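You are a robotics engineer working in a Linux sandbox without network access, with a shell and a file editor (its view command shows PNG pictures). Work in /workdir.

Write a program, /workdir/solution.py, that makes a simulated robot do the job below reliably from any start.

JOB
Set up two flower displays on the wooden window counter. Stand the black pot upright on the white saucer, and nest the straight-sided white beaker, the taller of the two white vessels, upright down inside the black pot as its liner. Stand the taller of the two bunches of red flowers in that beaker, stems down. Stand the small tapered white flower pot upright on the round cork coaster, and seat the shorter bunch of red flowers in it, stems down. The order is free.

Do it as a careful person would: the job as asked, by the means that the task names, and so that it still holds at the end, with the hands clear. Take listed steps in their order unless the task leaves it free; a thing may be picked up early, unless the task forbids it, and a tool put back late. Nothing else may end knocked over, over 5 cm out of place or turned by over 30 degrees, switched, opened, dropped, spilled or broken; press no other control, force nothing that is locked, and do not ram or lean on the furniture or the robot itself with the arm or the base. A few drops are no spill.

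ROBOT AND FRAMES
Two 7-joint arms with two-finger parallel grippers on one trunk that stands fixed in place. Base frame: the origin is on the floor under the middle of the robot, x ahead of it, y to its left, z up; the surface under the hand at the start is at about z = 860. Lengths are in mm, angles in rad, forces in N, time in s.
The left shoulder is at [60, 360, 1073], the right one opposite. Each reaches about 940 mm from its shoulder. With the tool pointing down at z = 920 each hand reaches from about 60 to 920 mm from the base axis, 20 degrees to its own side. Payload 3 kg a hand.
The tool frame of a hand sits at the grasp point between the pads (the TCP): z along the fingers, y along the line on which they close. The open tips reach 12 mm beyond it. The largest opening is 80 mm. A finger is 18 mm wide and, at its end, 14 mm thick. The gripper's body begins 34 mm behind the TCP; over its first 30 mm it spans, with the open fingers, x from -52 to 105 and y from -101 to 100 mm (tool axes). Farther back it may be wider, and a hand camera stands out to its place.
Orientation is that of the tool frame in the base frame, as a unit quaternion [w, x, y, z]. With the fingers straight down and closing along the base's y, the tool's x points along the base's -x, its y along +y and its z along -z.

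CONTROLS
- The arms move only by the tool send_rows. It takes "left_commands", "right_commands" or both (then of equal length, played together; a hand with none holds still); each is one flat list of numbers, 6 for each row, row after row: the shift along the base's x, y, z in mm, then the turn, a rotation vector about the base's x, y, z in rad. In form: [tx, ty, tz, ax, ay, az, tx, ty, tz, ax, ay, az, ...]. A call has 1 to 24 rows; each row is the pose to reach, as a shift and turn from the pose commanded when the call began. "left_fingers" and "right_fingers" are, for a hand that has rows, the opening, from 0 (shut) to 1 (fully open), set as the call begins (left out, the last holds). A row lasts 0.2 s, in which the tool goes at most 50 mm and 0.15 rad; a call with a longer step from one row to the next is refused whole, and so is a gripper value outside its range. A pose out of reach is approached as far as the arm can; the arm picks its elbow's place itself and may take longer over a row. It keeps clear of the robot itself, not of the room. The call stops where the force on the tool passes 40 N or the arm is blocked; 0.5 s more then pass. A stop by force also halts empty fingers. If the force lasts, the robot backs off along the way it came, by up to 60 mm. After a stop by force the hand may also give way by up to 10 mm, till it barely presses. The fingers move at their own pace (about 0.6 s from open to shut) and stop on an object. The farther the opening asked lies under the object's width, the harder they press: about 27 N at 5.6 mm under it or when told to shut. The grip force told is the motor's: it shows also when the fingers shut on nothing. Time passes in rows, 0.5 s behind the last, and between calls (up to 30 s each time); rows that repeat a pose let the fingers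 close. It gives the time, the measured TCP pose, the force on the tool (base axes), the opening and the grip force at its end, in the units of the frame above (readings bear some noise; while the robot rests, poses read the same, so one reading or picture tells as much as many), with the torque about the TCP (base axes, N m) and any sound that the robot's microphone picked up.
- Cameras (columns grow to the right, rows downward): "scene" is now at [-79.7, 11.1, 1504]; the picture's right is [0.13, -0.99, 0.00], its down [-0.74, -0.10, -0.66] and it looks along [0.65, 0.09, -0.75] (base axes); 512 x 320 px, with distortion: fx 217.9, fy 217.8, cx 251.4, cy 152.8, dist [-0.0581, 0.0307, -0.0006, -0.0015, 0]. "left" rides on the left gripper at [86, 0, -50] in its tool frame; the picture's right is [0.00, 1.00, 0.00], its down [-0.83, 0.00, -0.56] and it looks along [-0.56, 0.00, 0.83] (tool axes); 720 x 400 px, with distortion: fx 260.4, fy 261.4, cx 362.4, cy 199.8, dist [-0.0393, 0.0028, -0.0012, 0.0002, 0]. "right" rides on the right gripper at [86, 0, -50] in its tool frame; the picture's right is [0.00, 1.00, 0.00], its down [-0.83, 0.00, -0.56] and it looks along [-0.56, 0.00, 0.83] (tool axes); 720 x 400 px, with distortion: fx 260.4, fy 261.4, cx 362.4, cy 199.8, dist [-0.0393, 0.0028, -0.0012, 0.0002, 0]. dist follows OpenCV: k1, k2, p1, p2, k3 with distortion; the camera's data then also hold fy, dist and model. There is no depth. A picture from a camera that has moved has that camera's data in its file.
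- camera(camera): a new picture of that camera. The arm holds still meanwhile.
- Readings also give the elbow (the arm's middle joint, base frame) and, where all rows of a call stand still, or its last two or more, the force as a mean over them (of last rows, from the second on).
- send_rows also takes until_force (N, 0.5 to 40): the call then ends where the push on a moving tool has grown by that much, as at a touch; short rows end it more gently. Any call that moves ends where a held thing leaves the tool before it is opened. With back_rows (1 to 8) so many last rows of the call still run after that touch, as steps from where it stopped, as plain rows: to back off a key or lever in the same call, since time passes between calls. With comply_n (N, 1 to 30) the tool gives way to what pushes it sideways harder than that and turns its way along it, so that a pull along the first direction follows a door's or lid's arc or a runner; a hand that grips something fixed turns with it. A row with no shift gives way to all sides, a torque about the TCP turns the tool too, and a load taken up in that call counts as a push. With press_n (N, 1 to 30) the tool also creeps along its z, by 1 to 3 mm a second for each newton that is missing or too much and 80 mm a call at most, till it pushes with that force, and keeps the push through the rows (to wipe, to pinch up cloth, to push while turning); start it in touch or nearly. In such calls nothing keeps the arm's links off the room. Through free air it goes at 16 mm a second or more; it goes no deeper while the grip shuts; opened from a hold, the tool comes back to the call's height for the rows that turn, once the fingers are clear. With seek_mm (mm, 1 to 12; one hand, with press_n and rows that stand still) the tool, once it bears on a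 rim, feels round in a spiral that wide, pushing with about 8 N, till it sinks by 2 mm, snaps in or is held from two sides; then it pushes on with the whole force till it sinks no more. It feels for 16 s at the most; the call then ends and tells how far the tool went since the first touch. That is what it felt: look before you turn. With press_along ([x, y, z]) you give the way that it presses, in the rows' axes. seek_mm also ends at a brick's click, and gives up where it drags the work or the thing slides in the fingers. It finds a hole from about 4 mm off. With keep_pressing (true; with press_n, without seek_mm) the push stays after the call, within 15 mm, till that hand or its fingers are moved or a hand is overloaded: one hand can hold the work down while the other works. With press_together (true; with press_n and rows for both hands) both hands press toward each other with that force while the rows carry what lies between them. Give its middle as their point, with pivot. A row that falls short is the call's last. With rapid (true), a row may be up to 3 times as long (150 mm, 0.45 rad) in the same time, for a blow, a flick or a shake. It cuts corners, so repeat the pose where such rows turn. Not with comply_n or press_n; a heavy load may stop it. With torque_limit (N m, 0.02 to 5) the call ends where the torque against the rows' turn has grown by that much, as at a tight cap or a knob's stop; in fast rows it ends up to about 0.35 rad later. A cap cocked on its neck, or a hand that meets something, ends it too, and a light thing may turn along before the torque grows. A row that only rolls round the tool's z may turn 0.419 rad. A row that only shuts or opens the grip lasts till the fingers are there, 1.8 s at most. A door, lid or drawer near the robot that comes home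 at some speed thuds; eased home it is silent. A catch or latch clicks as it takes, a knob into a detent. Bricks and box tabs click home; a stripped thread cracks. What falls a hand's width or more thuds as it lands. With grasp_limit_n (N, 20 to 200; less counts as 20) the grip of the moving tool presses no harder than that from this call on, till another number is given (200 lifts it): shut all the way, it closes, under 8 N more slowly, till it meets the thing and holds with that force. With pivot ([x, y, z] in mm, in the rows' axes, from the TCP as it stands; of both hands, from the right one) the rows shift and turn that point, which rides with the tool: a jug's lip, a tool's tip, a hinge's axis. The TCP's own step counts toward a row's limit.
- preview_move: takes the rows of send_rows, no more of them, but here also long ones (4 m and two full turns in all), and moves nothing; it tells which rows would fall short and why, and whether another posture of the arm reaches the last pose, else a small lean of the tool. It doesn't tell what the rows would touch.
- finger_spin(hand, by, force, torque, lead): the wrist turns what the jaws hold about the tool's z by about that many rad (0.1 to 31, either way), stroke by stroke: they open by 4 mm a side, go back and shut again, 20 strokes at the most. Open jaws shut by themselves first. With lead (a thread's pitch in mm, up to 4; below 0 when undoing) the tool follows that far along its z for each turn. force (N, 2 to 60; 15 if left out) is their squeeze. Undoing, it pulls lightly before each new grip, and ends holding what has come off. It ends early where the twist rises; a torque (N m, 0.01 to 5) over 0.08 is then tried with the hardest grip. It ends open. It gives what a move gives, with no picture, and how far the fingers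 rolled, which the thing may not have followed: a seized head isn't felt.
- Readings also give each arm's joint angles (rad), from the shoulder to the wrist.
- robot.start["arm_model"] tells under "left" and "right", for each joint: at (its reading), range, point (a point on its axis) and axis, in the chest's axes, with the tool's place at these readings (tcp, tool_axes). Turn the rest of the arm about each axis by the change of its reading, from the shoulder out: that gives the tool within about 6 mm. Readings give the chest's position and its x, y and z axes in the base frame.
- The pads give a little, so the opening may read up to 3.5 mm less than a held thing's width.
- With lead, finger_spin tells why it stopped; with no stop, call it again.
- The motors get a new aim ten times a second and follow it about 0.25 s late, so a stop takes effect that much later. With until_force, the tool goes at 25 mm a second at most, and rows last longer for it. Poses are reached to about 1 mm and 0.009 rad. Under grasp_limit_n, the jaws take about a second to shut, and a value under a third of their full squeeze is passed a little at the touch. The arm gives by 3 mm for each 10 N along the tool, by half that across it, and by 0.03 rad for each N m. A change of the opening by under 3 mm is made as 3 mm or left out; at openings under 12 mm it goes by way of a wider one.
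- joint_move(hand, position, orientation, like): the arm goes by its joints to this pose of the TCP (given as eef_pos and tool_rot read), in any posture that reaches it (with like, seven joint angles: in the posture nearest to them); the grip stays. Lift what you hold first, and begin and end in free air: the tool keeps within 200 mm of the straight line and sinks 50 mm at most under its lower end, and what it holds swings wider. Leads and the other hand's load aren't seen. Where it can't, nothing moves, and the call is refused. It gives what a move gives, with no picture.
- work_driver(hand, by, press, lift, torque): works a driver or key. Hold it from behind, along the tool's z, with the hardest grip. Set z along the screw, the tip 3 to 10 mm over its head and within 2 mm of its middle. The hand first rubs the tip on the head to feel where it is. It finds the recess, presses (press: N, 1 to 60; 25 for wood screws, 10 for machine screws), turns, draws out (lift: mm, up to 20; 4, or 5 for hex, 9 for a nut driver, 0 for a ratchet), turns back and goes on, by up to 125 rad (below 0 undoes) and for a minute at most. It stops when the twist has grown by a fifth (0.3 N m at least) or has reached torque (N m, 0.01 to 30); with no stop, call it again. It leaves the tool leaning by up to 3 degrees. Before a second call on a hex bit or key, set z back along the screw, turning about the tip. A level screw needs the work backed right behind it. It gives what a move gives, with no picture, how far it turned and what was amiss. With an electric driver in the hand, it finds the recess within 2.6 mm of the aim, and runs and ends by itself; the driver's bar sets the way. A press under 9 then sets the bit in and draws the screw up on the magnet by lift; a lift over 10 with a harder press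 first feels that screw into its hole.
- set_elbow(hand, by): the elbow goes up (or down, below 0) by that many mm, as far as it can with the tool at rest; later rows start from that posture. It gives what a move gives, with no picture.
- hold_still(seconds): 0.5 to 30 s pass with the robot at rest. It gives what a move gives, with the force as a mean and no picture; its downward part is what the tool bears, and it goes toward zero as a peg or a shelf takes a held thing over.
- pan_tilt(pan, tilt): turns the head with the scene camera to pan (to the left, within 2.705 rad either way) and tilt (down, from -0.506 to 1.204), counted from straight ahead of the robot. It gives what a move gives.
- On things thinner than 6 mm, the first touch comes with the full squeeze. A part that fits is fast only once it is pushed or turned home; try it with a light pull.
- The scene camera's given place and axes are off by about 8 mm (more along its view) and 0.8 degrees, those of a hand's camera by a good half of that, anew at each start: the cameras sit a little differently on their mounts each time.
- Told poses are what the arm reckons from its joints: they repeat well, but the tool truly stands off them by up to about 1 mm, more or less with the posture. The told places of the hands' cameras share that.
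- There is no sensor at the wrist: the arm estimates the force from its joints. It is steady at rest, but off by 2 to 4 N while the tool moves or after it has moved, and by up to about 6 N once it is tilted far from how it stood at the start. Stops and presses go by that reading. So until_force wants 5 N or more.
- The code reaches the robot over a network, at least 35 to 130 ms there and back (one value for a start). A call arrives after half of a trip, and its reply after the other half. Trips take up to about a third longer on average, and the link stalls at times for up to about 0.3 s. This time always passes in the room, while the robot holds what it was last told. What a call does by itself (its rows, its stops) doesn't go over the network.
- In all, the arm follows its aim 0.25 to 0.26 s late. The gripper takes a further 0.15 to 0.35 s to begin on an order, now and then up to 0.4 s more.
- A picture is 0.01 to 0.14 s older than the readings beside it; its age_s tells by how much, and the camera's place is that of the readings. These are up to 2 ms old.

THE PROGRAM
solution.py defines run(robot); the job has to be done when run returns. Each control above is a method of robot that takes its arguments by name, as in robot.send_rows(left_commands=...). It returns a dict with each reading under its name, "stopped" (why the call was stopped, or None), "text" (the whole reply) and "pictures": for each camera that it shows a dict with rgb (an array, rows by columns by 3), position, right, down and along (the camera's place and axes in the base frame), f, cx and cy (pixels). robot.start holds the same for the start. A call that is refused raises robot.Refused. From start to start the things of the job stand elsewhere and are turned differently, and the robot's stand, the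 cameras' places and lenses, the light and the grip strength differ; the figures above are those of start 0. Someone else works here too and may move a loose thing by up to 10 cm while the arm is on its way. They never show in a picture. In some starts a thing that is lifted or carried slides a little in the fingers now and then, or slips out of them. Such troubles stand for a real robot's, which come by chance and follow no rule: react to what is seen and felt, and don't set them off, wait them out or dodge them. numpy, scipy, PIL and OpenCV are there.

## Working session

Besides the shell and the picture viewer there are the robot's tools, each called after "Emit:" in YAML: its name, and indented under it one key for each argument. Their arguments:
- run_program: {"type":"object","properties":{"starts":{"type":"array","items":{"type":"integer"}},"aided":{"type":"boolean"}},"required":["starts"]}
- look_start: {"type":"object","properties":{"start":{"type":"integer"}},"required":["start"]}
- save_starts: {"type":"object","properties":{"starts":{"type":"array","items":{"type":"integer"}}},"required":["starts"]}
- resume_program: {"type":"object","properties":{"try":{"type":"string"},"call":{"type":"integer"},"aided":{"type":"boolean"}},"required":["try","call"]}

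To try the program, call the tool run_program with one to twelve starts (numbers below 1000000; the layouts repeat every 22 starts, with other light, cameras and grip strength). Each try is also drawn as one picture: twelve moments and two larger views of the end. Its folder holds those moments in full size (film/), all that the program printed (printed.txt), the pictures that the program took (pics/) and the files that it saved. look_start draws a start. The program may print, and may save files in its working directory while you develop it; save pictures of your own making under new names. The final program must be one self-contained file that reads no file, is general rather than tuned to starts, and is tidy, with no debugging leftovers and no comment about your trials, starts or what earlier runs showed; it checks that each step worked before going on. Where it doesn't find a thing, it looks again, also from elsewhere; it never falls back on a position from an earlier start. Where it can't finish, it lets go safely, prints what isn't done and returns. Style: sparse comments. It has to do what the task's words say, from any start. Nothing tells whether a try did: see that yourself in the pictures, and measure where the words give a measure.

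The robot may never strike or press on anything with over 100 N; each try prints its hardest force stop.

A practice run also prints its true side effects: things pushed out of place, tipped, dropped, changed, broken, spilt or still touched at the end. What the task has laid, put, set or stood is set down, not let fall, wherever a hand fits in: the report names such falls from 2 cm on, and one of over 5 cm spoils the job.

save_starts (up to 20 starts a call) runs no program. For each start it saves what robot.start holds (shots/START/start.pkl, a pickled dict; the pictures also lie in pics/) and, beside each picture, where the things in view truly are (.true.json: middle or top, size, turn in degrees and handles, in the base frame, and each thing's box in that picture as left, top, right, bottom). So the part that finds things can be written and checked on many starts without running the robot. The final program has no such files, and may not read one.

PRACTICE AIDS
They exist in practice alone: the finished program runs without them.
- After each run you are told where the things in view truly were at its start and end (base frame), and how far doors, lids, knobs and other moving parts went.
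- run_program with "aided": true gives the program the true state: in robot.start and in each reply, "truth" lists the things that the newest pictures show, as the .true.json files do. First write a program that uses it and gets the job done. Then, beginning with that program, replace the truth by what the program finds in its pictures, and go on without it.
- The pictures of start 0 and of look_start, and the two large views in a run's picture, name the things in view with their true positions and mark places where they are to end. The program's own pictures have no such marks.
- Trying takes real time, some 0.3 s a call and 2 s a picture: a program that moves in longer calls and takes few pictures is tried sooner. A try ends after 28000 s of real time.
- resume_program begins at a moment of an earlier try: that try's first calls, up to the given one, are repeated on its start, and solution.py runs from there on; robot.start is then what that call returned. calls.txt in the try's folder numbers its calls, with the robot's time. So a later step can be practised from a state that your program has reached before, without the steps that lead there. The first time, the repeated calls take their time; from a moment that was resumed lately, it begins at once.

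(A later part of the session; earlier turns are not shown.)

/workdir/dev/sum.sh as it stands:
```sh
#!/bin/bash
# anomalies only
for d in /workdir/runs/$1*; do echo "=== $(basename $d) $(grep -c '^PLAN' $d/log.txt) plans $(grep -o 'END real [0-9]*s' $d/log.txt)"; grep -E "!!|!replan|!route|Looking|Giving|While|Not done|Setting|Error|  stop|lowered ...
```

```bash
cd /workdir && cat dev/mk.sh && wc -l dev/src/*.py && dev/sum.sh 022 170 14
```

```text
#!/bin/bash
cd /workdir; cat dev/src/{a_geometry,b_plan,c_vision,d_motion,e_job}.py "$@" > solution.py; python -m pyflakes solution.py 2>/dev/null; python -c "import ast;ast.parse(open('/workdir/solution.py').read())"
  388 dev/src/a_geometry.py
  301 dev/src/b_plan.py
  391 dev/src/c_vision.py
   97 dev/src/d_motion.py
  336 dev/src/e_job.py
 1513 total
=== 022_start0 8 plans END real 837s
   !!INJECT drop beaker foot [485.5 242.5 947.9]
Looking again: the held thing left the tool (injected)
   !!MOVED beaker [485.0, 244.0, 984.0] [526.0, 323.0, 887.0] tilt 91 send_rows 165.4
=== 022_start10 9 plans END real 924s
   !!MOVED black pot [579.0, 231.0, 903.0] [639.0, 225.0, 903.0] tilt 0 joint_move 112.8
Looking again: things have moved
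   !!INJECT drop beaker foot [540.8 112.  952.5]
Looking again: the held thing left the tool (injected)
   !!MOVED beaker [541.0, 112.0, 983.0] [616.0, 89.0, 887.0] tilt 91 send_rows 188.0
=== 022_start11 7 plans END real 853s
   !!INJECT drop beaker foot [ 614.   -15.  1015.2]
Looking again: the held thing left the tool (injected)
   !!MOVED beaker [613.0, -16.0, 1051.0] [605.0, -11.0, 906.0] tilt 0 send_rows 172.7
    lowered False above 99.0 [-0.9  1.  -1. ] lean 0/1 yaw 9
    lowered False above 99.0 [-1.3  1.6 -1. ] lean 0/1 yaw 9
    lowered False above 100.1 [-2.   1.6 -0.9] lean 0/1 yaw 9
    !replanned [ 829. -194.  860.]
    lowered False above 99.5 [-0.2  2.3 -0.5] lean 1/0 yaw 9
    lowered False above 98.2 [-0.9  1.9 -0.9] lean 1/0 yaw 9
=== 022_start12 8 plans END real 751s
   !!INJECT drop tall bunch foot [ 956.9 -239.4 1075.6]
Looking again: the held thing left the tool (injected)
   !!MOVED tall bunch [957.0, -237.0, 1160.0] [1170.0, -330.0, 893.0] tilt 80 send_rows 170.4
    !search tall bunch False [-213.1   90.6   51. ] lean 0/80 yaw -19 2025 0s [36, 37, 38]
    locate tall bunch False [-213.1   90.6   51. ] lean 0/80 yaw -19 0.03(1.8) [36, 37, 38]
    !search tall bunch False [-213.1   90.6   51. ] lean 0/80 yaw -19 2025 1s [36, 37, 38, 39]
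    locate tall bunch False [-213.1   90.6   51. ] lean 0/80 yaw -19 0.02(2.6) [36, 37, 38, 39]
    !search tall bunch False [-213.1   90.6   51. ] lean 0/80 yaw -19 2025 1s [36, 37, 38, 39, 40]
    locate tall bunch False [-213.1   90.6   51. ] lean 0/80 yaw -19 0.01(3.2) [36, 37, 38, 39, 40]
    !search tall bunch False [-213.1   90.6   51. ] lean 0/80 yaw -19 2025 1s [36, 37, 38, 39, 40, 41]
    locate tall bunch False [-213.1   90.6   51. ] lean 0/80 yaw -19 0.01(4.0) [36, 37, 38, 39, 40, 41]
Not done: tall bunch on the beaker
=== 022_start13 7 plans END real 718s
   !!INJECT drop black pot foot [ 597.8 -198.2 1004.7]
Looking again: the held thing left the tool (injected)
   !!MOVED black pot [598.0, -198.0, 1047.0] [583.0, -214.0, 913.0] tilt 7 send_rows 121.7
=== 022_start14 8 plans END real 725s
   !!INJECT drop black pot foot [504.2  51.1 920.5]
Looking again: the held thing left the tool (injected)
   !!MOVED black pot [503.0, 50.0, 963.0] [544.0, -52.0, 915.0] tilt 9 send_rows 123.7
Looking again: things have moved
=== 022_start16 11 plans END real 1097s
   !!INJECT drop black pot foot [ 586.  -400.3  945.6]
Looking again: the held thing left the tool (injected)
   !!MOVED black pot [586.0, -401.0, 989.0] [653.0, -440.0, 908.0] tilt 9 send_rows 119.4
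   !!MOVED saucer [593.0, -404.0, 870.0] [600.0, -407.0, 882.0] tilt 25 send_rows 119.4
Looking again: things have moved
    !search saucer False [  3.    1.9 -12. ] lean 0/25 2025 0s [31, 32, 33]
    locate saucer False [  3.    1.9 -12. ] lean 0/25 0.29(2.1) [31, 32, 33]
    !search saucer False [  3.    1.9 -12. ] lean 0/25 2025 0s [31, 32, 33, 34]
    locate saucer False [  3.    1.9 -12. ] lean 0/25 0.27(2.9) [31, 32, 33, 34]
    !search saucer False [  3.    1.9 -12. ] lean 0/25 2025 0s [31, 32, 33, 34, 35]
    locate saucer False [  3.    1.9 -12. ] lean 0/25 0.26(3.7) [31, 32, 33, 34, 35]
    !search saucer False [  3.    1.9 -12. ] lean 0/25 2025 0s [31, 32, 33, 34, 35, 36]
    locate saucer False [  3.    1.9 -12. ] lean 0/25 0.33(4.5) [31, 32, 33, 34, 35, 36]
   !!MOVED saucer [599.0, -407.0, 882.0] [593.0, -404.0, 870.0] tilt 0 send_rows 324.4
=== 022_start2 7 plans END real 704s
   !!INJECT drop short bunch foot [810.6  19.4 904.2]
Looking again: the short bunch isn't in the hand
    !search short bunch False [-323.1 -325.5    9.4] lean 0/0 yaw -46 2025 0s [46, 47, 48]
    locate short bunch False [-323.1 -325.5    9.4] lean 0/0 yaw -46 0.00(1.3) [46, 47, 48]
=== 022_start20 8 plans END real 761s
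   !!MOVED small pot [781.0, -387.0, 888.0] [831.0, -393.0, 888.0] tilt 0 joint_move 69.1
Looking again: things have moved
   !!INJECT drop tall bunch foot [ 883.8 -235.6  989.3]
Looking again: the held thing left the tool (injected)
   !!MOVED tall bunch [867.0, -226.0, 1072.0] [835.0, 74.0, 893.0] tilt 80 send_rows 270.4
    !search tall bunch False [  48.8 -309.6   51. ] lean 0/80 yaw -82 2025 0s [60, 61, 62]
    locate tall bunch False [  48.8 -309.6   51. ] lean 0/80 yaw -82 0.00(1.8) [60, 61, 62]
=== 022_start5 9 plans END real 735s
   !!MOVED small pot [521.0, -47.0, 888.0] [559.0, -33.0, 888.0] tilt 0 joint_move 78.5
   !!MOVED small pot [559.0, -33.0, 888.0] [570.0, -29.0, 888.0] tilt 0 camera None
Looking again: things have moved
   !!MOVED small pot [570.0, -29.0, 888.0] [600.0, -18.0, 888.0] tilt 0 joint_move 81.1
   !!INJECT drop tall bunch foot [808.1  11.2 991.6]
Looking again: the held thing left the tool (injected)
   !!MOVED tall bunch [799.0, 4.0, 1076.0] [916.0, -11.0, 893.0] tilt 80 send_rows 296.5
Not done: tall bunch on the beaker
=== 022_start8 7 plans END real 759s
   !!INJECT drop small pot foot [783.6 -58.7 914.8]
Looking again: the held thing left the tool (injected)
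   !!MOVED small pot [786.0, -61.0, 935.0] [767.0, -61.0, 888.0] tilt 0 send_rows 90.1
=== 022_start9 12 plans END real 1227s
   !!MOVED black pot [472.0, -73.0, 903.0] [437.0, -21.0, 903.0] tilt 0 joint_move 99.2
Looking again: things have moved
   !!MOVED black pot [437.0, -21.0, 903.0] [425.0, -2.0, 903.0] tilt 0 joint_move 101.1
Looking again: the black pot slides in the fingers
   !!INJECT drop beaker foot [ 613.1 -224.8 1016.5]
Looking again: the held thing left the tool (injected)
   !!MOVED beaker [614.0, -226.0, 1052.0] [607.0, -224.0, 906.0] tilt 0 send_rows 205.4
Looking again: the beaker isn't at its place
    !replanned [585.3  58.  860. ]
```

```bash
cd /workdir && cat dev/src/a_geometry.py dev/src/b_plan.py
```

```text
"""Set up two flower displays: black pot, beaker and tall bunch on the saucer; small pot and short bunch on the coaster.

The things are found by fitting their known shapes to the camera pictures. Each one is then carried by
a planned grasp and path, and every stage is checked by the grip readings and by new pictures.
Lengths are in mm, angles in rad.
"""
from dataclasses import dataclass, replace
from itertools import combinations, product

import cv2
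import numpy as np
from scipy.linalg import block_diag
from scipy.spatial import Delaunay
from scipy.spatial.transform import Rotation

TABLE = 860.0
X, Y, Z = np.eye(3)
TURN = 2 * np.pi


class Failed(Exception):
    """A stage didn't work; the job looks again and plans anew."""


def norm(v):
    return np.linalg.norm(v, axis=-1)


def unit(v):
    return v / np.maximum(norm(v), 1e-9)[..., None]


def spin(axis, angle):
    """Rotation matrices about coordinate axis 0, 1 or 2."""
    angle = np.asarray(angle, float)
    i, j = (axis + 1) % 3, (axis + 2) % 3
    rot = np.zeros(angle.shape + (3, 3))
    rot[..., axis, axis] = 1
    rot[..., i, i] = rot[..., j, j] = np.cos(angle)
    rot[..., j, i] = np.sin(angle)
    rot[..., i, j] = -np.sin(angle)
    return rot


def turned(rot, v):
    return (rot @ np.asarray(v, float)[..., None])[..., 0]


def inverse(rot):
    return np.swapaxes(rot, -1, -2)


def from_rotvec(v):
    return Rotation.from_rotvec(v).as_matrix()


def to_rotvec(rot):
    return Rotation.from_matrix(rot).as_rotvec()


def swing(start, end):
    """The least rotation that takes one unit vector to another."""
    axis = np.cross(start, end)
    return from_rotvec(unit(axis) * np.arctan2(norm(axis), start @ end))


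def level(heading):
    return np.stack([np.cos(heading), np.sin(heading), np.zeros_like(heading)], -1)


def grid(x, y, reach, step):
    """Spots on the counter's plane round (x, y)."""
    steps = np.arange(-reach, reach + 1, step)
    return np.stack(np.meshgrid(x + steps, y + steps, TABLE), -1).reshape(-1, 3)


def in_batches(function, *arrays):
    """Applies the function slice by slice, which bounds the memory that it takes."""
    return np.concatenate([function(*(a[i:i + 400] for a in arrays)) for i in range(0, len(arrays[0]), 400)], -1)


def tool_axes(along, closing):
    return np.stack([np.cross(closing, along), closing, along], -1)


# ---------------------------------------------------------------- the things

class Part:
    """A convex solid of revolution, given as (height, radius) rings and flattened along y by `squash`."""

    def __init__(self, colour, rings, squash=1.0):
        self.colour, self.squash = colour, squash
        self.fuzz = {"red": 2.5, "green": 1.2, "black": 1.0, "glaze": 1.0}.get(colour, 0.6)
        self.rings = np.array(rings, float)
        steps = np.diff(self.rings, axis=0)
        slopes = np.r_[np.linspace(-np.pi / 2, np.pi / 2, 7), np.arctan2(-steps[:, 1], steps[:, 0])]
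        self.normals = np.stack([np.sin(slopes), np.cos(slopes)])
        self.support = (self.rings @ self.normals).max(0)

    def points(self, count, finely=False):
        heights, radii = self.rings.T
        if finely:
            heights = np.linspace(heights[0], heights[-1], int(np.ceil(np.ptp(heights) / 14)) + 1)
            radii = np.interp(heights, *self.rings.T)
        ring = level(np.arange(count) * TURN / count) * [1, self.squash, 1]
        return (radii[:, None, None] * ring + heights[:, None, None] * Z).reshape(-1, 3)

    def distance(self, local):
        radius = np.hypot(local[..., 0], local[..., 1] / self.squash)
        return (np.stack([local[..., 2], radius], -1) @ self.normals - self.support).max(-1)


class Thing:
    """`pos` is the middle of its foot; `seat` is the height at which another thing stands on or in it.

    Its goal is on the seat of `host`, within `play` (mm to the side, rad of lean).
    """

    def __init__(self, name, parts, seat=0.0, host=None, play=None):
        self.name, self.parts, self.seat, self.host, self.play = name, parts, seat, host, play
        self.height = parts[-1].rings[-1, 0]
        self.radius = max(part.rings[:, 1].max() for part in parts)
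        self.round = parts[-1].squash == 1
        self.pos, self.rot = None, np.eye(3)

    @property
    def middle(self):
        return self.pos + self.rot[:, 2] * self.height / 2

    @property
    def lean(self):
        return np.arccos(np.clip(self.rot[2, 2], -1, 1))

    @property
    def goal(self):
        return self.host.pos + self.host.rot[:, 2] * self.host.seat

    @property
    def seated(self):
        if self.pos is None or self.host is None or self.host.pos is None:
            return False
        off = self.pos - self.goal
        return norm(off[:2]) < self.play[0] and abs(off[2]) < 10 and self.lean < self.play[1]

    @property
    def sunk(self):
        return self.seated and self.host.seat + self.height < self.host.height

    @property
    def done(self):
        return self.seated and self.host.done if self.host else self.pos is not None

    def bears(self, other):
        """Whether the other thing stands on or in this one."""
        wide = self.host is None or self.round and self.radius > other.parts[0].rings[:, 1].max() + 5
        off = other.pos - self.pos
        return wide and max(self.lean, other.lean) < 0.6 and off[2] > -15 and norm(off[:2]) < 0.7 * self.radius

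    def points(self, count=24):
        return np.concatenate([part.points(count, True) for part in self.parts])

    def surface(self, count=12):
        return self.pos + self.points(count) @ self.rot.T

    def distance(self, points):
        gap = norm(points - self.middle) - np.hypot(self.radius, self.height / 2)
        near = gap < 60
        local = (points[near] - self.pos) @ self.rot
        gap[near] = np.min([part.distance(local) for part in self.parts], 0)
        return gap


def make_things():
    """The things, each after its host."""
    saucer = Thing("saucer", [Part("white", [(2, 41), (18.5, 75), (20, 75)])], 6)
    coaster = Thing("coaster", [Part("cork", [(3, 50), (5.5, 50)])], 6)
    small = Thing("small pot", [Part("white", [(0, 20.7), (55.3, 27)])], 5, coaster, (18, 0.12))
    # Its glaze mirrors what is round it; only its mouth looks black.
    black = Thing("black pot", [Part("glaze", [(0, 37.1), (85, 47.6)]), Part("black", [(85, 47.5)])], 5, saucer, (12, 0.12))
    beaker = Thing("beaker", [Part("white", [(0.5, 27.8), (70.5, 29)])], 4, black, (14, 0.14))
    short = Thing("short bunch", [Part("green", [(0, 14.8), (48, 15.5)]),
                                  Part("red", [(50.5, 31), (56, 37.6), (67, 39.3), (78, 36), (89, 26.5), (97, 5)], 0.8)],
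                  host=small, play=(14, 0.35))
    tall = Thing("tall bunch", [Part("green", [(1.3, 16.7), (110, 18)]),
                                Part("red", [(110, 47), (120, 51.5), (132, 50), (148, 41.6), (158, 31), (168, 5)], 0.81)],
                 host=beaker, play=(18, 0.3))
    return [saucer, coaster, small, black, beaker, short, tall]


@dataclass
class Grip:
    """A tool pose in a thing's frame, the way out of it, and the finger openings that go with it."""
    pos: np.ndarray
    rot: np.ndarray
    back: np.ndarray
    cost: float
    width: tuple
    free: float = 80.0
    tight: float = 0.0
    short: float = 0.0  # the hand meets the host's rim this far before the thing is down
    keyed: bool = False  # it has to follow the thing's turn about its own axis

    def frame(self, now, planned):
        """The thing's axes as they are now, turned as near to the planned ones as this grip allows."""
        near = swing(planned[:, 2], now[:, 2]) @ planned
        agreement = now[:, 0] @ near[:, 0]
        return now @ spin(2, np.pi * (agreement < 0)) if self.keyed and abs(agreement) < 0.985 else near


def grips(thing, to_host):
    found = []

    def add(pos, along, closing, *rest, **named):
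        found.extend(Grip(pos, tool_axes(along, sign * closing), *rest, **named) for sign in (1, -1))

    for heading in np.arange(24) * TURN / 24:
        out, side = level(heading), level(heading + np.pi / 2)

        def leaning(*leans):
            return [(lean, out * np.sin(lean) - Z * np.cos(lean)) for lean in leans]

        if thing.name == "black pot":
            # Pinch the wall, with the pads parallel to its slope.
            normal, up = out * 0.991 - Z * 0.13, Z * 0.991 + out * 0.13
            for lean in (0, 0.3, -0.3, 0.55, -0.55, 0.8, -0.8):
                add(47.3 * out + 85 * Z - (18 - 14 * abs(lean)) * up, side * np.sin(lean) - up * np.cos(lean), normal,
                    65 * up, 1.5 * lean ** 2, (1.2, 10), free=28)
        elif thing.name == "beaker":
            # No finger fits between it and the black pot, so the fingers spread inside it.
            for lean, along in leaning(0, 0.25, 0.45, 0.6) if thing.lean < 0.6 else ():
                add((64 + 4 * lean) * Z, along, side, 65 * Z, 4 * lean ** 2, (10, 26), free=6, tight=30)
            for lean, along in leaning(0, 0.4, 0.8, 1.0) if not to_host else ():
                add(50 * Z, along, side, -75 * along, 1.5 * lean ** 2, (50, 63))
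        elif thing.name == "small pot":
            for lean, along in leaning(0, 0.3, 0.55, 0.8, 1.0):
                add(40 * Z, along, side, -75 * along, 1.5 * lean ** 2, (43, 57))
        elif thing.name == "tall bunch":
            # Its head is wider than the jaws: take the stems, with the hand just under the head.
            for stand_off, cost in ((6, 0), (9, 1.5), (12, 3.5)):
                add(82 * Z - stand_off * out, out * 0.993 - Z * 0.12, side, -60 * out, cost + 0.5 * out[0] ** 2,
                    (26, 42), short=12)
        elif thing.name == "short bunch":
            head = thing.parts[1].points(24) - 68 * Z
            width = np.ptp(head @ side)
            for lean, along in leaning(0, 0.25, 0.5, 0.65, 0.8, 0.92) if width < 72 else ():
                stand_off = max(0, (head @ -along).max() - 29.5)
                add(68 * Z - stand_off * along, along, side, -70 * along, 2 * lean ** 2 + 0.35 * (width - 63),
                    (56, 78), keyed=True)
            for lean, along in leaning(1.51) if thing.lean > 0.6 and np.ptp(head @ out) < 68 else ():
                add(38 * Z - 4 * out, along, side, -60 * out, 1, (24, 39), short=24)
    return found


# ---------------------------------------------------------------- the arms

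LINKS = np.array([[0, 0, 0], [0, 0, 0], [0, 0, 316], [82.5, 0, 0], [-82.5, 0, 384], [0, 0, 0], [-88, 0, 207]])

# Balls (x, y, z, radius) that cover the right arm's links, by the joint whose frame carries them.
ARM_BALLS = {
    0: [(0, 0, -150, 85), (0, 0, 0, 105)],
    2: [(0, 0, -200, 70), (0, 0, -110, 65), (20, 0, -40, 65)],
    3: [(0, 45, 0, 62), (0, -45, 0, 62), (-50, 0, 60, 65)],
    4: [(0, 0, -270, 62), (0, 0, -200, 60), (0, 45, -145, 55), (0, 80, -75, 50), (0, 75, 0, 58)],
    5: [(0, 0, 0, 56), (-44, 0, 0, 50), (-88, 0, -42, 50), (-88, 0, 0, 50), (-88, 0, 40, 48)],
}
HAND_BALLS = np.array(
    [(0, 0, -130, 48)] + [(x, y, -130, 34) for x in (-20, 20) for y in (-64, -30, 30, 64)]
    + [(0, y, z, 21) for y in np.linspace(-82, 82, 8) for z in (-70, -97)]
    + [(x, y, -45, 11) for x in (-9, 9) for y in np.linspace(-90, 90, 13)]
    + [(-40, y, z, 14) for y in (-8, 8) for z in (-57, -75)]
    + [(92, y, -66, 21) for y in (-6, 6)] + [(40, 0, -88, 12), (62, 0, -78, 12)], float)
ROUGH_HAND = np.array([(0, -60, -75, 52), (0, 60, -75, 52), (0, -30, -10, 32), (0, 30, -10, 32), (80, 0, -68, 38),
                       (0, 0, -125, 55), (0, -70, -130, 35), (0, 70, -130, 35)], float)
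FINGER_BALLS = np.array([(0, 7, 4, 10), (0, 9, -5, 10), (0, 15, -15, 10), (0, 19, -27, 12)], float)


def hand_balls(pos, rot, opening=None):
    """Centres and radii of the hand at these tool poses; without an opening the fingers are left out."""
    balls = HAND_BALLS
    if opening is not None:
        finger = FINGER_BALLS + [0, opening / 2, 0, 0]
        balls = np.concatenate([balls, finger, finger * [1, -1, 1, 1]])
    return pos[..., None, :] + balls[:, :3] @ inverse(rot), balls[:, 3]


def tool_pose(readings, side):
    rot = Rotation.from_quat(np.roll(readings[side + "_tool_rot"], -1)).as_matrix()
    return np.array(readings[side + "_eef_pos"], float), rot


def camera_axes(picture):
    return np.stack([picture["right"], picture["down"], picture["along"]], 1)


class Arm:
    def __init__(self, start, side):
        model = start["arm_model"][side]
        self.side = side
        self.shoulder = np.add(start["chest position"], model["point"][0])
        self.sign = np.where(np.arange(7) % 2, 1, np.sign(model["axis"][0][2]))
        self.low, self.high = np.array(model["range"]).T
        picture, (pos, rot) = start["pictures"][side], tool_pose(start, side)
        self.camera_pos, self.camera_axes = (picture["position"] - pos) @ rot, rot.T @ camera_axes(picture)

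    def frames(self, q):
        angles = np.atleast_2d(q) * self.sign
        pos, rot = np.tile(self.shoulder, (len(angles), 1)), np.eye(3)
        frames = []
        for i in range(7):
            pos = pos + rot @ LINKS[i]
            rot = rot @ spin(1 if i % 2 else 2, angles[:, i])
            frames.append((pos, rot))
        return frames

    def tool(self, q):
        return self.frames(q)[6]

    def link_balls(self, q):
        frames = self.frames(q)
        centres = [frames[i][0][:, None] + np.array(balls)[:, :3] * [1, self.sign[0], 1] @ inverse(frames[i][1])
                   for i, balls in ARM_BALLS.items()]
        return np.concatenate(centres, 1), np.array([b[3] for balls in ARM_BALLS.values() for b in balls], float)

    def rough_balls(self, q):
        (centres, radii), (pos, rot) = self.link_balls(q), self.tool(q)
        hand = pos[:, None] + ROUGH_HAND[:, :3] @ inverse(rot)
        return np.concatenate([centres, hand], 1), np.r_[radii, ROUGH_HAND[:, 3]]

    def balls(self, q, opening):
        links, hand = self.link_balls(q), hand_balls(*self.tool(q), opening)
        return np.concatenate([links[0], hand[0]], 1), np.concatenate([links[1], hand[1]])

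    def postures(self, pos, rot):
        """All postures that reach these tool poses, sampled by the last joint: (pose index, joint angles)."""
        last = np.arange(self.low[6] + 0.15, self.high[6] - 0.15, 0.045) * self.sign[6]
        rot6 = rot[:, None] @ spin(2, -last)
        wrist = turned(inverse(rot6), pos[:, None] - self.shoulder) - LINKS[6]
        upper, fore = LINKS[2] + LINKS[3], LINKS[4]
        bend = (norm(wrist) ** 2 - upper @ upper - fore @ fore) / (2 * norm(upper) * norm(fore))
        index, k = np.nonzero(np.abs(bend) < 0.988)
        t4 = np.arccos(bend[index, k]) + np.arctan2(upper[0], upper[2]) - np.arctan2(fore[0], fore[2])
        v4, v6 = turned(spin(1, -t4), upper) + fore, wrist[index, k]
        sine = -v6[:, 1] / v4[:, 0]
        ok = np.abs(sine) < 1
        index, k, t4, v4, v6, sine = (a[ok] for a in (index, k, t4, v4, v6, sine))
< truncated lines 346-413 >
... float
    goal: np.ndarray
    descent: np.ndarray
    retreat: np.ndarray

    @property
    def short(self):
        return self.grip.short if self.host else 0.0


class Planner:
    def __init__(self, arms, things):
        self.arms, self.things = arms, things
        self.other = dict(zip(arms, arms[::-1]))
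        self.outward = level(np.arange(16) * TURN / 16)
        self.fence = np.full(16, -np.inf)
        self.counter = None
        self.margin = TIGHT
        self.avoided = {}
        self.failed_grasps = []
        self.known_plans = {}
        self.random = np.random.default_rng(0)

    def known(self, but=()):
        return [thing for thing in self.things if thing.pos is not None and thing not in but]

    def widen_fence(self, points, beyond):
        """The arms stay within a fence round these points, tight on the side of the window."""
        reach = (np.array(points) @ self.outward.T).max(0) + beyond + 250 * np.maximum(0, self.outward[:, 1] + 0.3)
        reach[self.outward[:, 0] < -0.1] += 200
        self.fence = np.maximum(self.fence, reach)

    def avoid(self, arm, postures):
        """Have the other arm keep clear of the trunk and of this arm in these postures."""
        centres, radii = arm.rough_balls(np.array(postures))
        self.avoided[self.other[arm]] = (np.r_[centres.reshape(-1, 3), TRUNK[:, :3]],
                                         np.r_[np.tile(radii, len(centres)), TRUNK[:, 3]])

    def leeway(self, arm, q):
        """The clearance of each posture from the fence, the trunk and the other arm."""
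        (centres, radii), (spots, sizes) = arm.rough_balls(q), self.avoided[arm]
        apart = (centres ** 2).sum(-1)[..., None] + (spots ** 2).sum(-1) - 2 * centres @ spots.T
        gap = (np.sqrt(np.maximum(apart, 0)) - sizes).min(-1) - 30
        return (np.minimum(gap, (self.fence - centres @ self.outward.T).min(-1)) - radii).min(-1)

    def room(self, centres, radii, skip=()):
        """The least clearance of each set of balls from the counter and the things."""
        gap = np.where(centres[..., 0] < 120, 500, centres[..., 2] - TABLE + 4)
        for thing in self.known(skip):
            gap = np.minimum(gap, thing.distance(centres))
        return (gap - radii).min(-1)

    def hand_room(self, pos, rot, opening, touched=(), skip=()):
        """As `room`, for the hand; its fingers may touch, and its body may come close to, the things `touched`."""
        gap = self.room(*hand_balls(pos, rot, opening), skip=(*touched, *skip))
        centres, radii = hand_balls(pos, rot)
        for thing in touched:
            gap = np.minimum(gap, np.where((thing.distance(centres) - radii).min(-1) > 0.5, np.inf, 0))
        return gap

    def arm_room(self, arm, q, opening, touched=(), skip=()):
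        return np.minimum(self.room(*arm.link_balls(q), skip=skip),
                          self.hand_room(*arm.tool(q), opening, touched, skip))

    def ranked(self, arm, pos, rot, opening, touched=(), skip=(), near=None):
        """The best postures for each of these tool poses, as (cost, pose index, joint angles)."""
        gap = self.hand_room(pos, rot, opening, touched, skip)
        usable = np.flatnonzero(gap > self.margin)
        index, q = arm.postures(pos[usable], rot[usable])
        if not len(q):
            return []
        index = usable[index]
        links = in_batches(lambda q: np.minimum(self.room(*arm.link_balls(q), skip=skip), self.leeway(arm, q)), q)
        gap = np.minimum(gap[index], links)
        cost = arm.strain(q) + (np.maximum(0, 35 - gap) / 16) ** 2
        if near is not None:
            cost += 0.12 * ((q - near) ** 2).sum(1)
        order = np.argsort(cost)
        order = order[gap[order] > self.margin]
        first = np.unique(2 * index[order] + (q[order, 4] > 0), return_index=True)[1]
        return [(cost[i], index[i], q[i]) for i in order[np.sort(first)]]

    def clear_move(self, arm, q, shift, opening, touched=(), skip=()):
        path = arm.follow(q, arm.tool(q)[0][0] + shift)
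        if path is None or self.leeway(arm, path).min() < 0:
            return None
        return path if self.arm_room(arm, path, opening, touched, skip).min() > self.margin - 1 else None

    def stack(self, point):
        return [thing for thing in self.known() if norm((thing.pos - point)[:2]) < thing.radius * 0.7]

    def rest(self, thing):
        """Raises the thing onto whatever bears it; tells whether that made a difference."""
        seats = [t.pos[2] + t.seat for t in self.known([thing]) if thing.host and t.bears(thing)]
        rise = max(seats, default=0) - thing.pos[2]
        thing.pos = thing.pos + max(rise, 0) * Z
        return rise > 3

    def clashes(self, thing):
        core = 0.7 * thing.surface() + 0.3 * thing.middle
        return any((t.distance(core) < 0).mean() > 0.1 for t in self.known([thing])
                   if thing.host and t.host and not (t.bears(thing) or thing.bears(t)))

    def set_down(self, arm, thing, grip, goal, near):
        """The best way to stand the held thing at the goal: (cost, goal, descent, retreat), or None."""
        touched = [t for t in self.stack(goal) if t is not thing and t.done]
        if self.room(goal + thing.points(12), 0.0, [thing, *touched]) < 2:
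            return None
        foot = goal + grip.short * Z * bool(touched)
        rise = max([40] + [t.pos[2] + t.height + 22 - foot[2] for t in touched])
        yaws = spin(2, np.arange(24) * TURN / 24)
        options = self.ranked(arm, foot + yaws @ grip.pos, yaws @ grip.rot, grip.free, touched, [thing], near)
        for cost, i, q in options[:10]:
            up = self.clear_move(arm, q, rise * Z, grip.free, touched, [thing])
            away = None if up is None else self.clear_move(arm, q, yaws[i] @ grip.back, grip.free, touched, [thing])
            if away is not None:
                return cost, goal, up[::-1], away
        return None

    def carry(self, thing, spot=None):
        """The cheapest plan to take the thing to its host, or to a spot on the counter; None if there is none."""
        under = [t for t in self.stack(thing.pos) if t is not thing]
        if any(t.host is thing and t.seated for t in self.things):
            return None
        host, goal = (thing.host, thing.goal) if spot is None else (None, spot)
        choices = grips(thing, host is not None)
        if not choices:
            return None
        pos = thing.pos + np.array([g.pos for g in choices]) @ thing.rot.T
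        rot = thing.rot @ np.array([g.rot for g in choices])
        picks = []
        for arm in self.arms:
            failures = np.zeros(len(choices))
            for failed_arm, failed_pos, failed_rot in self.failed_grasps:
                failures += (failed_arm is arm) * (norm(pos - failed_pos) < 40) * ((rot * failed_rot).sum((1, 2)) > 2.7)
            for free in {g.free for g in choices}:
                picks += [(cost + choices[i].cost + 2.5 * failures[i], arm, choices[i], q)
                          for cost, i, q in self.ranked(arm, pos, rot, free, [thing, *under])
                          if choices[i].free == free and failures[i] < 3]
        picks.sort(key=lambda pick: pick[0])
        rise = max([45] + [t.pos[2] + t.height + 22 - thing.pos[2] for t in under])
        best = None
        for count, (cost, arm, grip, q) in enumerate(picks[:250]):
            if best and (cost > best.cost - 0.3 or count > 40):
                break
            away = self.clear_move(arm, q, thing.rot @ grip.back, grip.free, [thing, *under])
            lift = None if away is None else self.clear_move(arm, q, rise * Z, grip.free, under, [thing])
            drop = None if lift is None else self.set_down(arm, thing, grip, goal, q)
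            if drop and (not best or cost + drop[0] < best.cost):
                best = Plan(thing, host, arm, grip, away[::-1], lift, cost + drop[0], *drop[1:])
        return best

    def free_spots(self, thing):
        """Three roomy spots on the counter that lie well within reach."""
        spots = grid(*self.counter.mean(0), 500, 20)
        spots = spots[Delaunay(self.counter).find_simplex(spots[:, :2]) >= 0]
        gap = np.min([norm((spots - t.middle)[:, :2]) - t.radius - 30 * (t.host is None) for t in self.known([thing])], 0)
        far = np.min([norm((spots - arm.shoulder)[:, :2]) for arm in self.arms], 0)
        worth = np.minimum(gap, 170) - 0.4 * np.maximum(0, np.abs(far - 620) - 100) - 1e3 * (gap < thing.radius)
        chosen = []
        while len(chosen) < 3 and worth.max() > -500:
            chosen.append(spots[worth.argmax()])
            worth[norm(spots - chosen[-1]) < 100] = -1e3
        return chosen

    def remembered(self, thing, spot):
        key = (thing, self.margin, None if spot is None else tuple(spot), *(tuple(t.pos) for t in self.known()))
        if key not in self.known_plans and len(self.known_plans) < 150:
            self.known_plans[key] = self.carry(thing, spot)
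        return self.known_plans.get(key)

    def sequence(self, wanted, aside):
        """Carries that bring the wanted things to their goals; those in `aside` may first stop on the counter."""
        moves = [(thing, None) for thing in wanted if thing.host.done and not thing.done]
        if not moves:
            return []
        for thing, spot in moves + [(thing, spot) for thing in aside for spot in self.free_spots(thing)]:
            plan = self.remembered(thing, spot)
            if plan:
                before = thing.pos, thing.rot
                thing.pos, thing.rot = plan.goal, plan.arm.tool(plan.descent[-1])[1][0] @ plan.grip.rot.T
                rest = self.sequence(wanted, [t for t in aside if t is not thing])
                thing.pos, thing.rot = before
                if rest is not None:
                    return [plan] + rest
        return None

    def next_carry(self):
        """The first carry of a sequence that finishes the job, else any carry that furthers it, else None."""
        for arm in self.arms:
            self.avoid(arm, [PARKED])
        self.known_plans = {}
        wanted = [thing for thing in self.known() if thing.host and not thing.done]
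        for self.margin, count in ((WIDE, 0), (WIDE, 1), (TIGHT, 0), (TIGHT, 1), (TIGHT, 2)):
            placed = {key[0] for key, plan in self.known_plans.items() if plan and plan.host}
            stuck = [thing for thing in wanted if thing not in placed][:1] or wanted
            nearest = sorted(wanted, key=lambda thing: norm(thing.pos - stuck[0].pos))
            for aside in combinations(nearest[:2] if self.margin == WIDE else nearest, count):
                plans = self.sequence(wanted, aside)
                if plans:
                    self.margin = TIGHT
                    return plans[0]
        return next(filter(None, (self.carry(thing) for thing in wanted if thing.host.done)), None)

    def route(self, arm, start, goal, opening, held, wanted_gaps):
        """Joint waypoints from start to goal along which the arm and the held thing stay clear, or None."""
        ends, end_rots = arm.tool(np.array([start, goal]))
        skip = [held] if held else []
        load = (held.surface() - ends[0]) @ end_rots[0] if held else np.zeros((1, 3))
        edge = (self.counter @ self.outward[:, :2].T).max(0) if held else 1e4

        def gaps(q):
            pos, rot = arm.tool(q)
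            carried = pos[:, None] + load @ inverse(rot)
            return np.stack([self.arm_room(arm, q, opening, skip=skip), self.leeway(arm, q), self.room(carried, 0.0, skip),
                             (edge - carried.mean(1) @ self.outward.T).min(-1)], -1)

        spare = gaps(np.array([start, goal]))
        spare -= 0.25 * np.abs(spare) + 1

        def free(a, b):
            q = joint_line(a, b)
            need = (spare + 0.15 * norm(arm.tool(q)[0][:, None] - ends)[..., None]).min(1)
            return (gaps(q) > np.minimum(need, wanted_gaps)).all()

        def raised(q, pos):
            paths = [[q]]
            for rise in (45, 100, 170, 250):
                inward = unit((arm.shoulder - pos) * [1, 1, 0]) * rise
                for shift in (rise * Z, rise * Z + inward / 2, inward):
                    path = arm.follow(q, pos + shift)
                    if path is not None and free(q, path[-1]):
                        paths.append([q, path[-1]])
                        break
            return paths

        def shortened(path):
            if len(path) == 1:
                return []
            reached = next((i for i in range(len(path) - 1, 1, -1) if free(path[0], path[i])), 1)
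            return [path[reached]] + shortened(path[reached:])

        if free(start, goal):
            return [goal]
        trees = raised(start, ends[0]), raised(goal, ends[1])
        for i, j in sorted(np.ndindex(*map(len, trees)), key=lambda pair: (max(pair), sum(pair))):
            if free(trees[0][i][-1], trees[1][j][-1]):
                return shortened(trees[0][i] + trees[1][j][::-1])
        for trial in range(1000):
            mine, theirs = trees[trial % 2], trees[1 - trial % 2]
            aim = self.random.dirichlet((1, 1, 0.5)) @ [start, goal, PARKED] + self.random.normal(0, 0.5, 7)
            path = min(mine, key=lambda path: norm(path[-1] - aim))
            q = path[-1] + unit(aim - path[-1]) * self.random.uniform(0.15, 0.9)
            if arm.slack(q).min() > 0.15 and q[3] > 0.6 and free(path[-1], q):
                mine.append(path + [q])
                other = min(theirs, key=lambda path: norm(path[-1] - q))
                if free(q, other[-1]):
                    whole = mine[-1] + other[::-1]
                    return shortened(whole[::-1] if trial % 2 else whole)
        return None

    def viewpoints(self, arm, point, near, slopes, distances, dislike):
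        """Postures from which the hand's camera sees the point, the best first."""
        heading, slope, far, sign = (a.ravel() for a in np.meshgrid(
            np.arange(16) * TURN / 16, slopes, distances, (1, -1), indexing="ij"))
        along = level(heading) * np.cos(slope)[:, None] - Z * np.sin(slope)[:, None]
        right = level(heading + np.pi / 2) * sign[:, None]
        rot = np.stack([right, np.cross(along, right), along], -1) @ arm.camera_axes.T
        eye = point - along * far[:, None]
        pos = eye - rot @ arm.camera_pos
        sight = point - along[:, None] * np.linspace(50, far, 16).T[..., None]
        hiding = [t.distance(sight).min(1) for t in self.known() if norm((t.pos - point)[:2]) > 45]
        extra = (np.maximum(0, 30 - np.min(hiding, 0, initial=100)) / 15) ** 2 + dislike(sight, right)
        extra += 4 * (slope - slopes[0]) ** 2 + np.abs(far - distances[0]) / 80
        extra += (np.maximum(0, 70 - self.hand_room(pos, rot, 80)) / 15) ** 2
        options = [(cost + extra[i], q) for cost, i, q in self.ranked(arm, pos, rot, 80, near=near)]
        return [q for _, q in sorted(options, key=lambda option: option[0])]
```

```bash
cd /workdir && sed -n 340,388p dev/src/a_geometry.py; sed -n 1,30p dev/src/b_plan.py; cat dev/src/d_motion.py
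```

```text
        index, k = np.nonzero(np.abs(bend) < 0.988)
        t4 = np.arccos(bend[index, k]) + np.arctan2(upper[0], upper[2]) - np.arctan2(fore[0], fore[2])
        v4, v6 = turned(spin(1, -t4), upper) + fore, wrist[index, k]
        sine = -v6[:, 1] / v4[:, 0]
        ok = np.abs(sine) < 1
        index, k, t4, v4, v6, sine = (a[ok] for a in (index, k, t4, v4, v6, sine))
        found = []
        for t5 in (np.arcsin(sine), np.pi - np.arcsin(sine)):
            t6 = np.arctan2(v4[:, 0] * np.cos(t5), v4[:, 2]) - np.arctan2(v6[:, 0], v6[:, 2])
            r = rot6[index, k] @ spin(1, -t6) @ spin(2, -t5) @ spin(1, -t4)
            for s in (1, -1):
                t1, t3 = np.arctan2(s * r[:, 1, 2], s * r[:, 0, 2]), np.arctan2(s * r[:, 2, 1], -s * r[:, 2, 0])
                t2 = s * np.arccos(np.clip(r[:, 2, 2], -1, 1))
                found.append(np.stack([t1, t2, t3, t4, t5, t6, last[k]], 1) * self.sign)
        q = (np.concatenate(found) - self.low) % TURN + self.low
        ok = (self.slack(q).min(1) > 0.12) & (np.abs(q[:, [0, 2]]).max(1) < 1.9)
        return np.tile(index, 4)[ok], q[ok]

    def slack(self, q):
        return np.minimum(q - self.low, self.high - q)

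    def strain(self, q):
        near_limit = np.maximum(0, 0.45 - self.slack(q)) ** 2
        stretched = np.maximum(0, 1.0 - q[..., 3]) ** 2
        return q ** 2 @ [0.15, 0, 0.5, 0, 0.08, 0, 0.02] + 6 * near_limit.sum(-1) + 6 * stretched

    def follow(self, q, pos, rot=None):
        """The postures along a straight tool move from q, or None where it leaves the arm's range."""
        p0, r0 = (a[0] for a in self.tool(q))
        twist = np.zeros(3) if rot is None else to_rotvec(rot @ r0.T)
        count = int(max(norm(pos - p0) / 15, norm(twist) / 0.1)) + 1
        path = [np.array(q, float)]
        for share in np.arange(1, count + 1) / count:
            q, aim, aim_rot = path[-1].copy(), p0 + share * (pos - p0), from_rotvec(share * twist) @ r0
            for _ in range(12):
                frames = self.frames(q)
                p, r = (a[0] for a in frames[6])
                error = np.r_[(aim - p) / 300, to_rotvec(aim_rot @ r.T)]
                if norm(error) < 1e-3:
                    break
                axes = np.array([f[1][0, :, 1 if i % 2 else 2] for i, f in enumerate(frames)]) * self.sign[:, None]
                jac = np.c_[np.cross(axes, p - np.array([f[0][0] for f in frames])) / 300, axes]
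                q += jac @ np.linalg.solve(jac.T @ jac + 5e-4 * np.eye(6), error)
            else:
                return None
            if self.slack(q).min() < 0.04 or np.abs(q - path[-1]).max() > 0.45:
                return None
            path.append(q)


# ---------------------------------------------------------------- planning

WIDE, TIGHT = 11.0, 6.0
# Clearances on a route, roomy and then scant: arm to things, arm to its bounds, load to things, load to the counter's edge.
ROUTE_GAPS = (24, 5, 30, -20), (12, -25, 16, -150)
TRUNK = np.array([(-110, 0, z, 90) for z in (900, 1050, 1200, 1350, 1500)], float)
PARKED = np.array([0.0, -0.85, 0.0, 2.05, 0.0, 1.9, 0.0])


def joint_line(a, b):
    return np.linspace(a, b, int(np.abs(b - a).max() / 0.035) + 2)


@dataclass
class Plan:
    """One carry: the joint paths down to the grasp, up from it, down to the goal and away from it."""
    thing: Thing
    host: Thing
    arm: Arm
    grip: Grip
    approach: np.ndarray
    lift: np.ndarray
    cost: float
    goal: np.ndarray
    descent: np.ndarray
    retreat: np.ndarray

    @property


# ---------------------------------------------------------------- moving

class Hands:
    """The robot's controls, with the readings, the commanded poses and the held thing kept up to date."""

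    def __init__(self, robot, planner):
        self.robot, self.planner = robot, planner
        self.state = dict(robot.start)
        self.aim = {arm: self.tool(arm) for arm in planner.arms}
        self.held, self.holder, self.in_hand = None, None, None

    def call(self, control, **args):
        try:
            reply = getattr(self.robot, control)(**args)
        except self.robot.Refused as refusal:
            raise Failed(f"{control} was refused: {refusal}") from None
        self.state.update(reply)
        if self.held:
            pos, rot = self.tool(self.holder)
            self.held.pos, self.held.rot = pos + rot @ self.in_hand[0], rot @ self.in_hand[1]
        return reply

    def joints(self, arm):
        return np.array(self.state[arm.side + "_joint angles"], float)

    def opening(self, arm):
        return self.state[arm.side + "_gripper_width"]

    def tool(self, arm):
        return tool_pose(self.state, arm.side)

    def balls(self, arm):
        centres, radii = arm.balls(self.joints(arm), self.opening(arm))
        return centres[0], radii

    def hold(self, arm, thing):
        pos, rot = self.tool(arm)
        self.held, self.holder, self.in_hand = thing, arm, ((thing.pos - pos) @ rot, rot.T @ thing.rot)

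    def fingers(self, arm, opening):
        self.call("send_rows", **{arm.side + "_commands": [0.0] * 6, arm.side + "_fingers": opening / 80})

    def line(self, arm, pos, rot=None, step=12.0, force=None):
        """Move the tool straight to the pose; returns why it stopped on the way, or None."""
        start, start_rot = self.aim[arm]
        rot = start_rot if rot is None else rot
        move = np.r_[pos - start, to_rotvec(rot @ start_rot.T)]
        count = int(max(norm(move[:3]) / step, norm(move[3:]) / 0.07)) + 1
        guard = {"until_force": force} if force else {}
        for done in range(0, count, 24):
            rows = np.arange(1, min(24, count - done) + 1)[:, None] * move / count
            stopped = self.call("send_rows", **{arm.side + "_commands": rows.ravel().tolist()}, **guard)["stopped"]
            if stopped:
                self.aim[arm] = self.tool(arm)
                return stopped
        self.aim[arm] = (pos, rot)
        if norm(self.tool(arm)[0] - pos) > 6:
            self.aim[arm] = self.tool(arm)
            return "it fell short"
        return None

    def reaches(self, arm, rot, *points):
        """Whether the tool, turned like this, can go straight from point to point."""
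        path = [self.joints(arm)]
        for point in points:
            path = arm.follow(path[-1], point, rot)
            if path is None:
                return False
        return True

    def shift(self, arm, by, **how):
        return self.line(arm, self.aim[arm][0] + by, **how)

    def follow(self, arm, route):
        q = self.joints(arm)
        for waypoint in route:
            for q in np.linspace(q, waypoint, int(np.ceil((np.abs(waypoint - q).max() - 0.04) / 0.8)) + 1)[1:]:
                pos, rot = (a[0] for a in arm.tool(q))
                quat = np.roll(Rotation.from_matrix(rot).as_quat(), 1)
                stopped = self.call("joint_move", hand=arm.side, position=pos.tolist(), orientation=quat.tolist(),
                                    like=q.tolist())["stopped"]
                self.aim[arm] = self.tool(arm) if stopped else (pos, rot)
                if stopped:
                    raise Failed(stopped)

    def go(self, arm, *goals):
        """Move by the joints to the first of these postures to which there is a free way."""
        planner, held = self.planner, self.held if arm is self.holder else None
        planner.avoid(planner.other[arm], [self.joints(planner.other[arm])])
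        routes = (planner.route(arm, self.joints(arm), goal, self.opening(arm), held, gaps)
                  for gaps in ROUTE_GAPS for goal in goals)
        route = next(filter(None, routes), None)
        if route is None:
            raise Failed(f"no free way for the {arm.side} arm")
        self.follow(arm, route)
```

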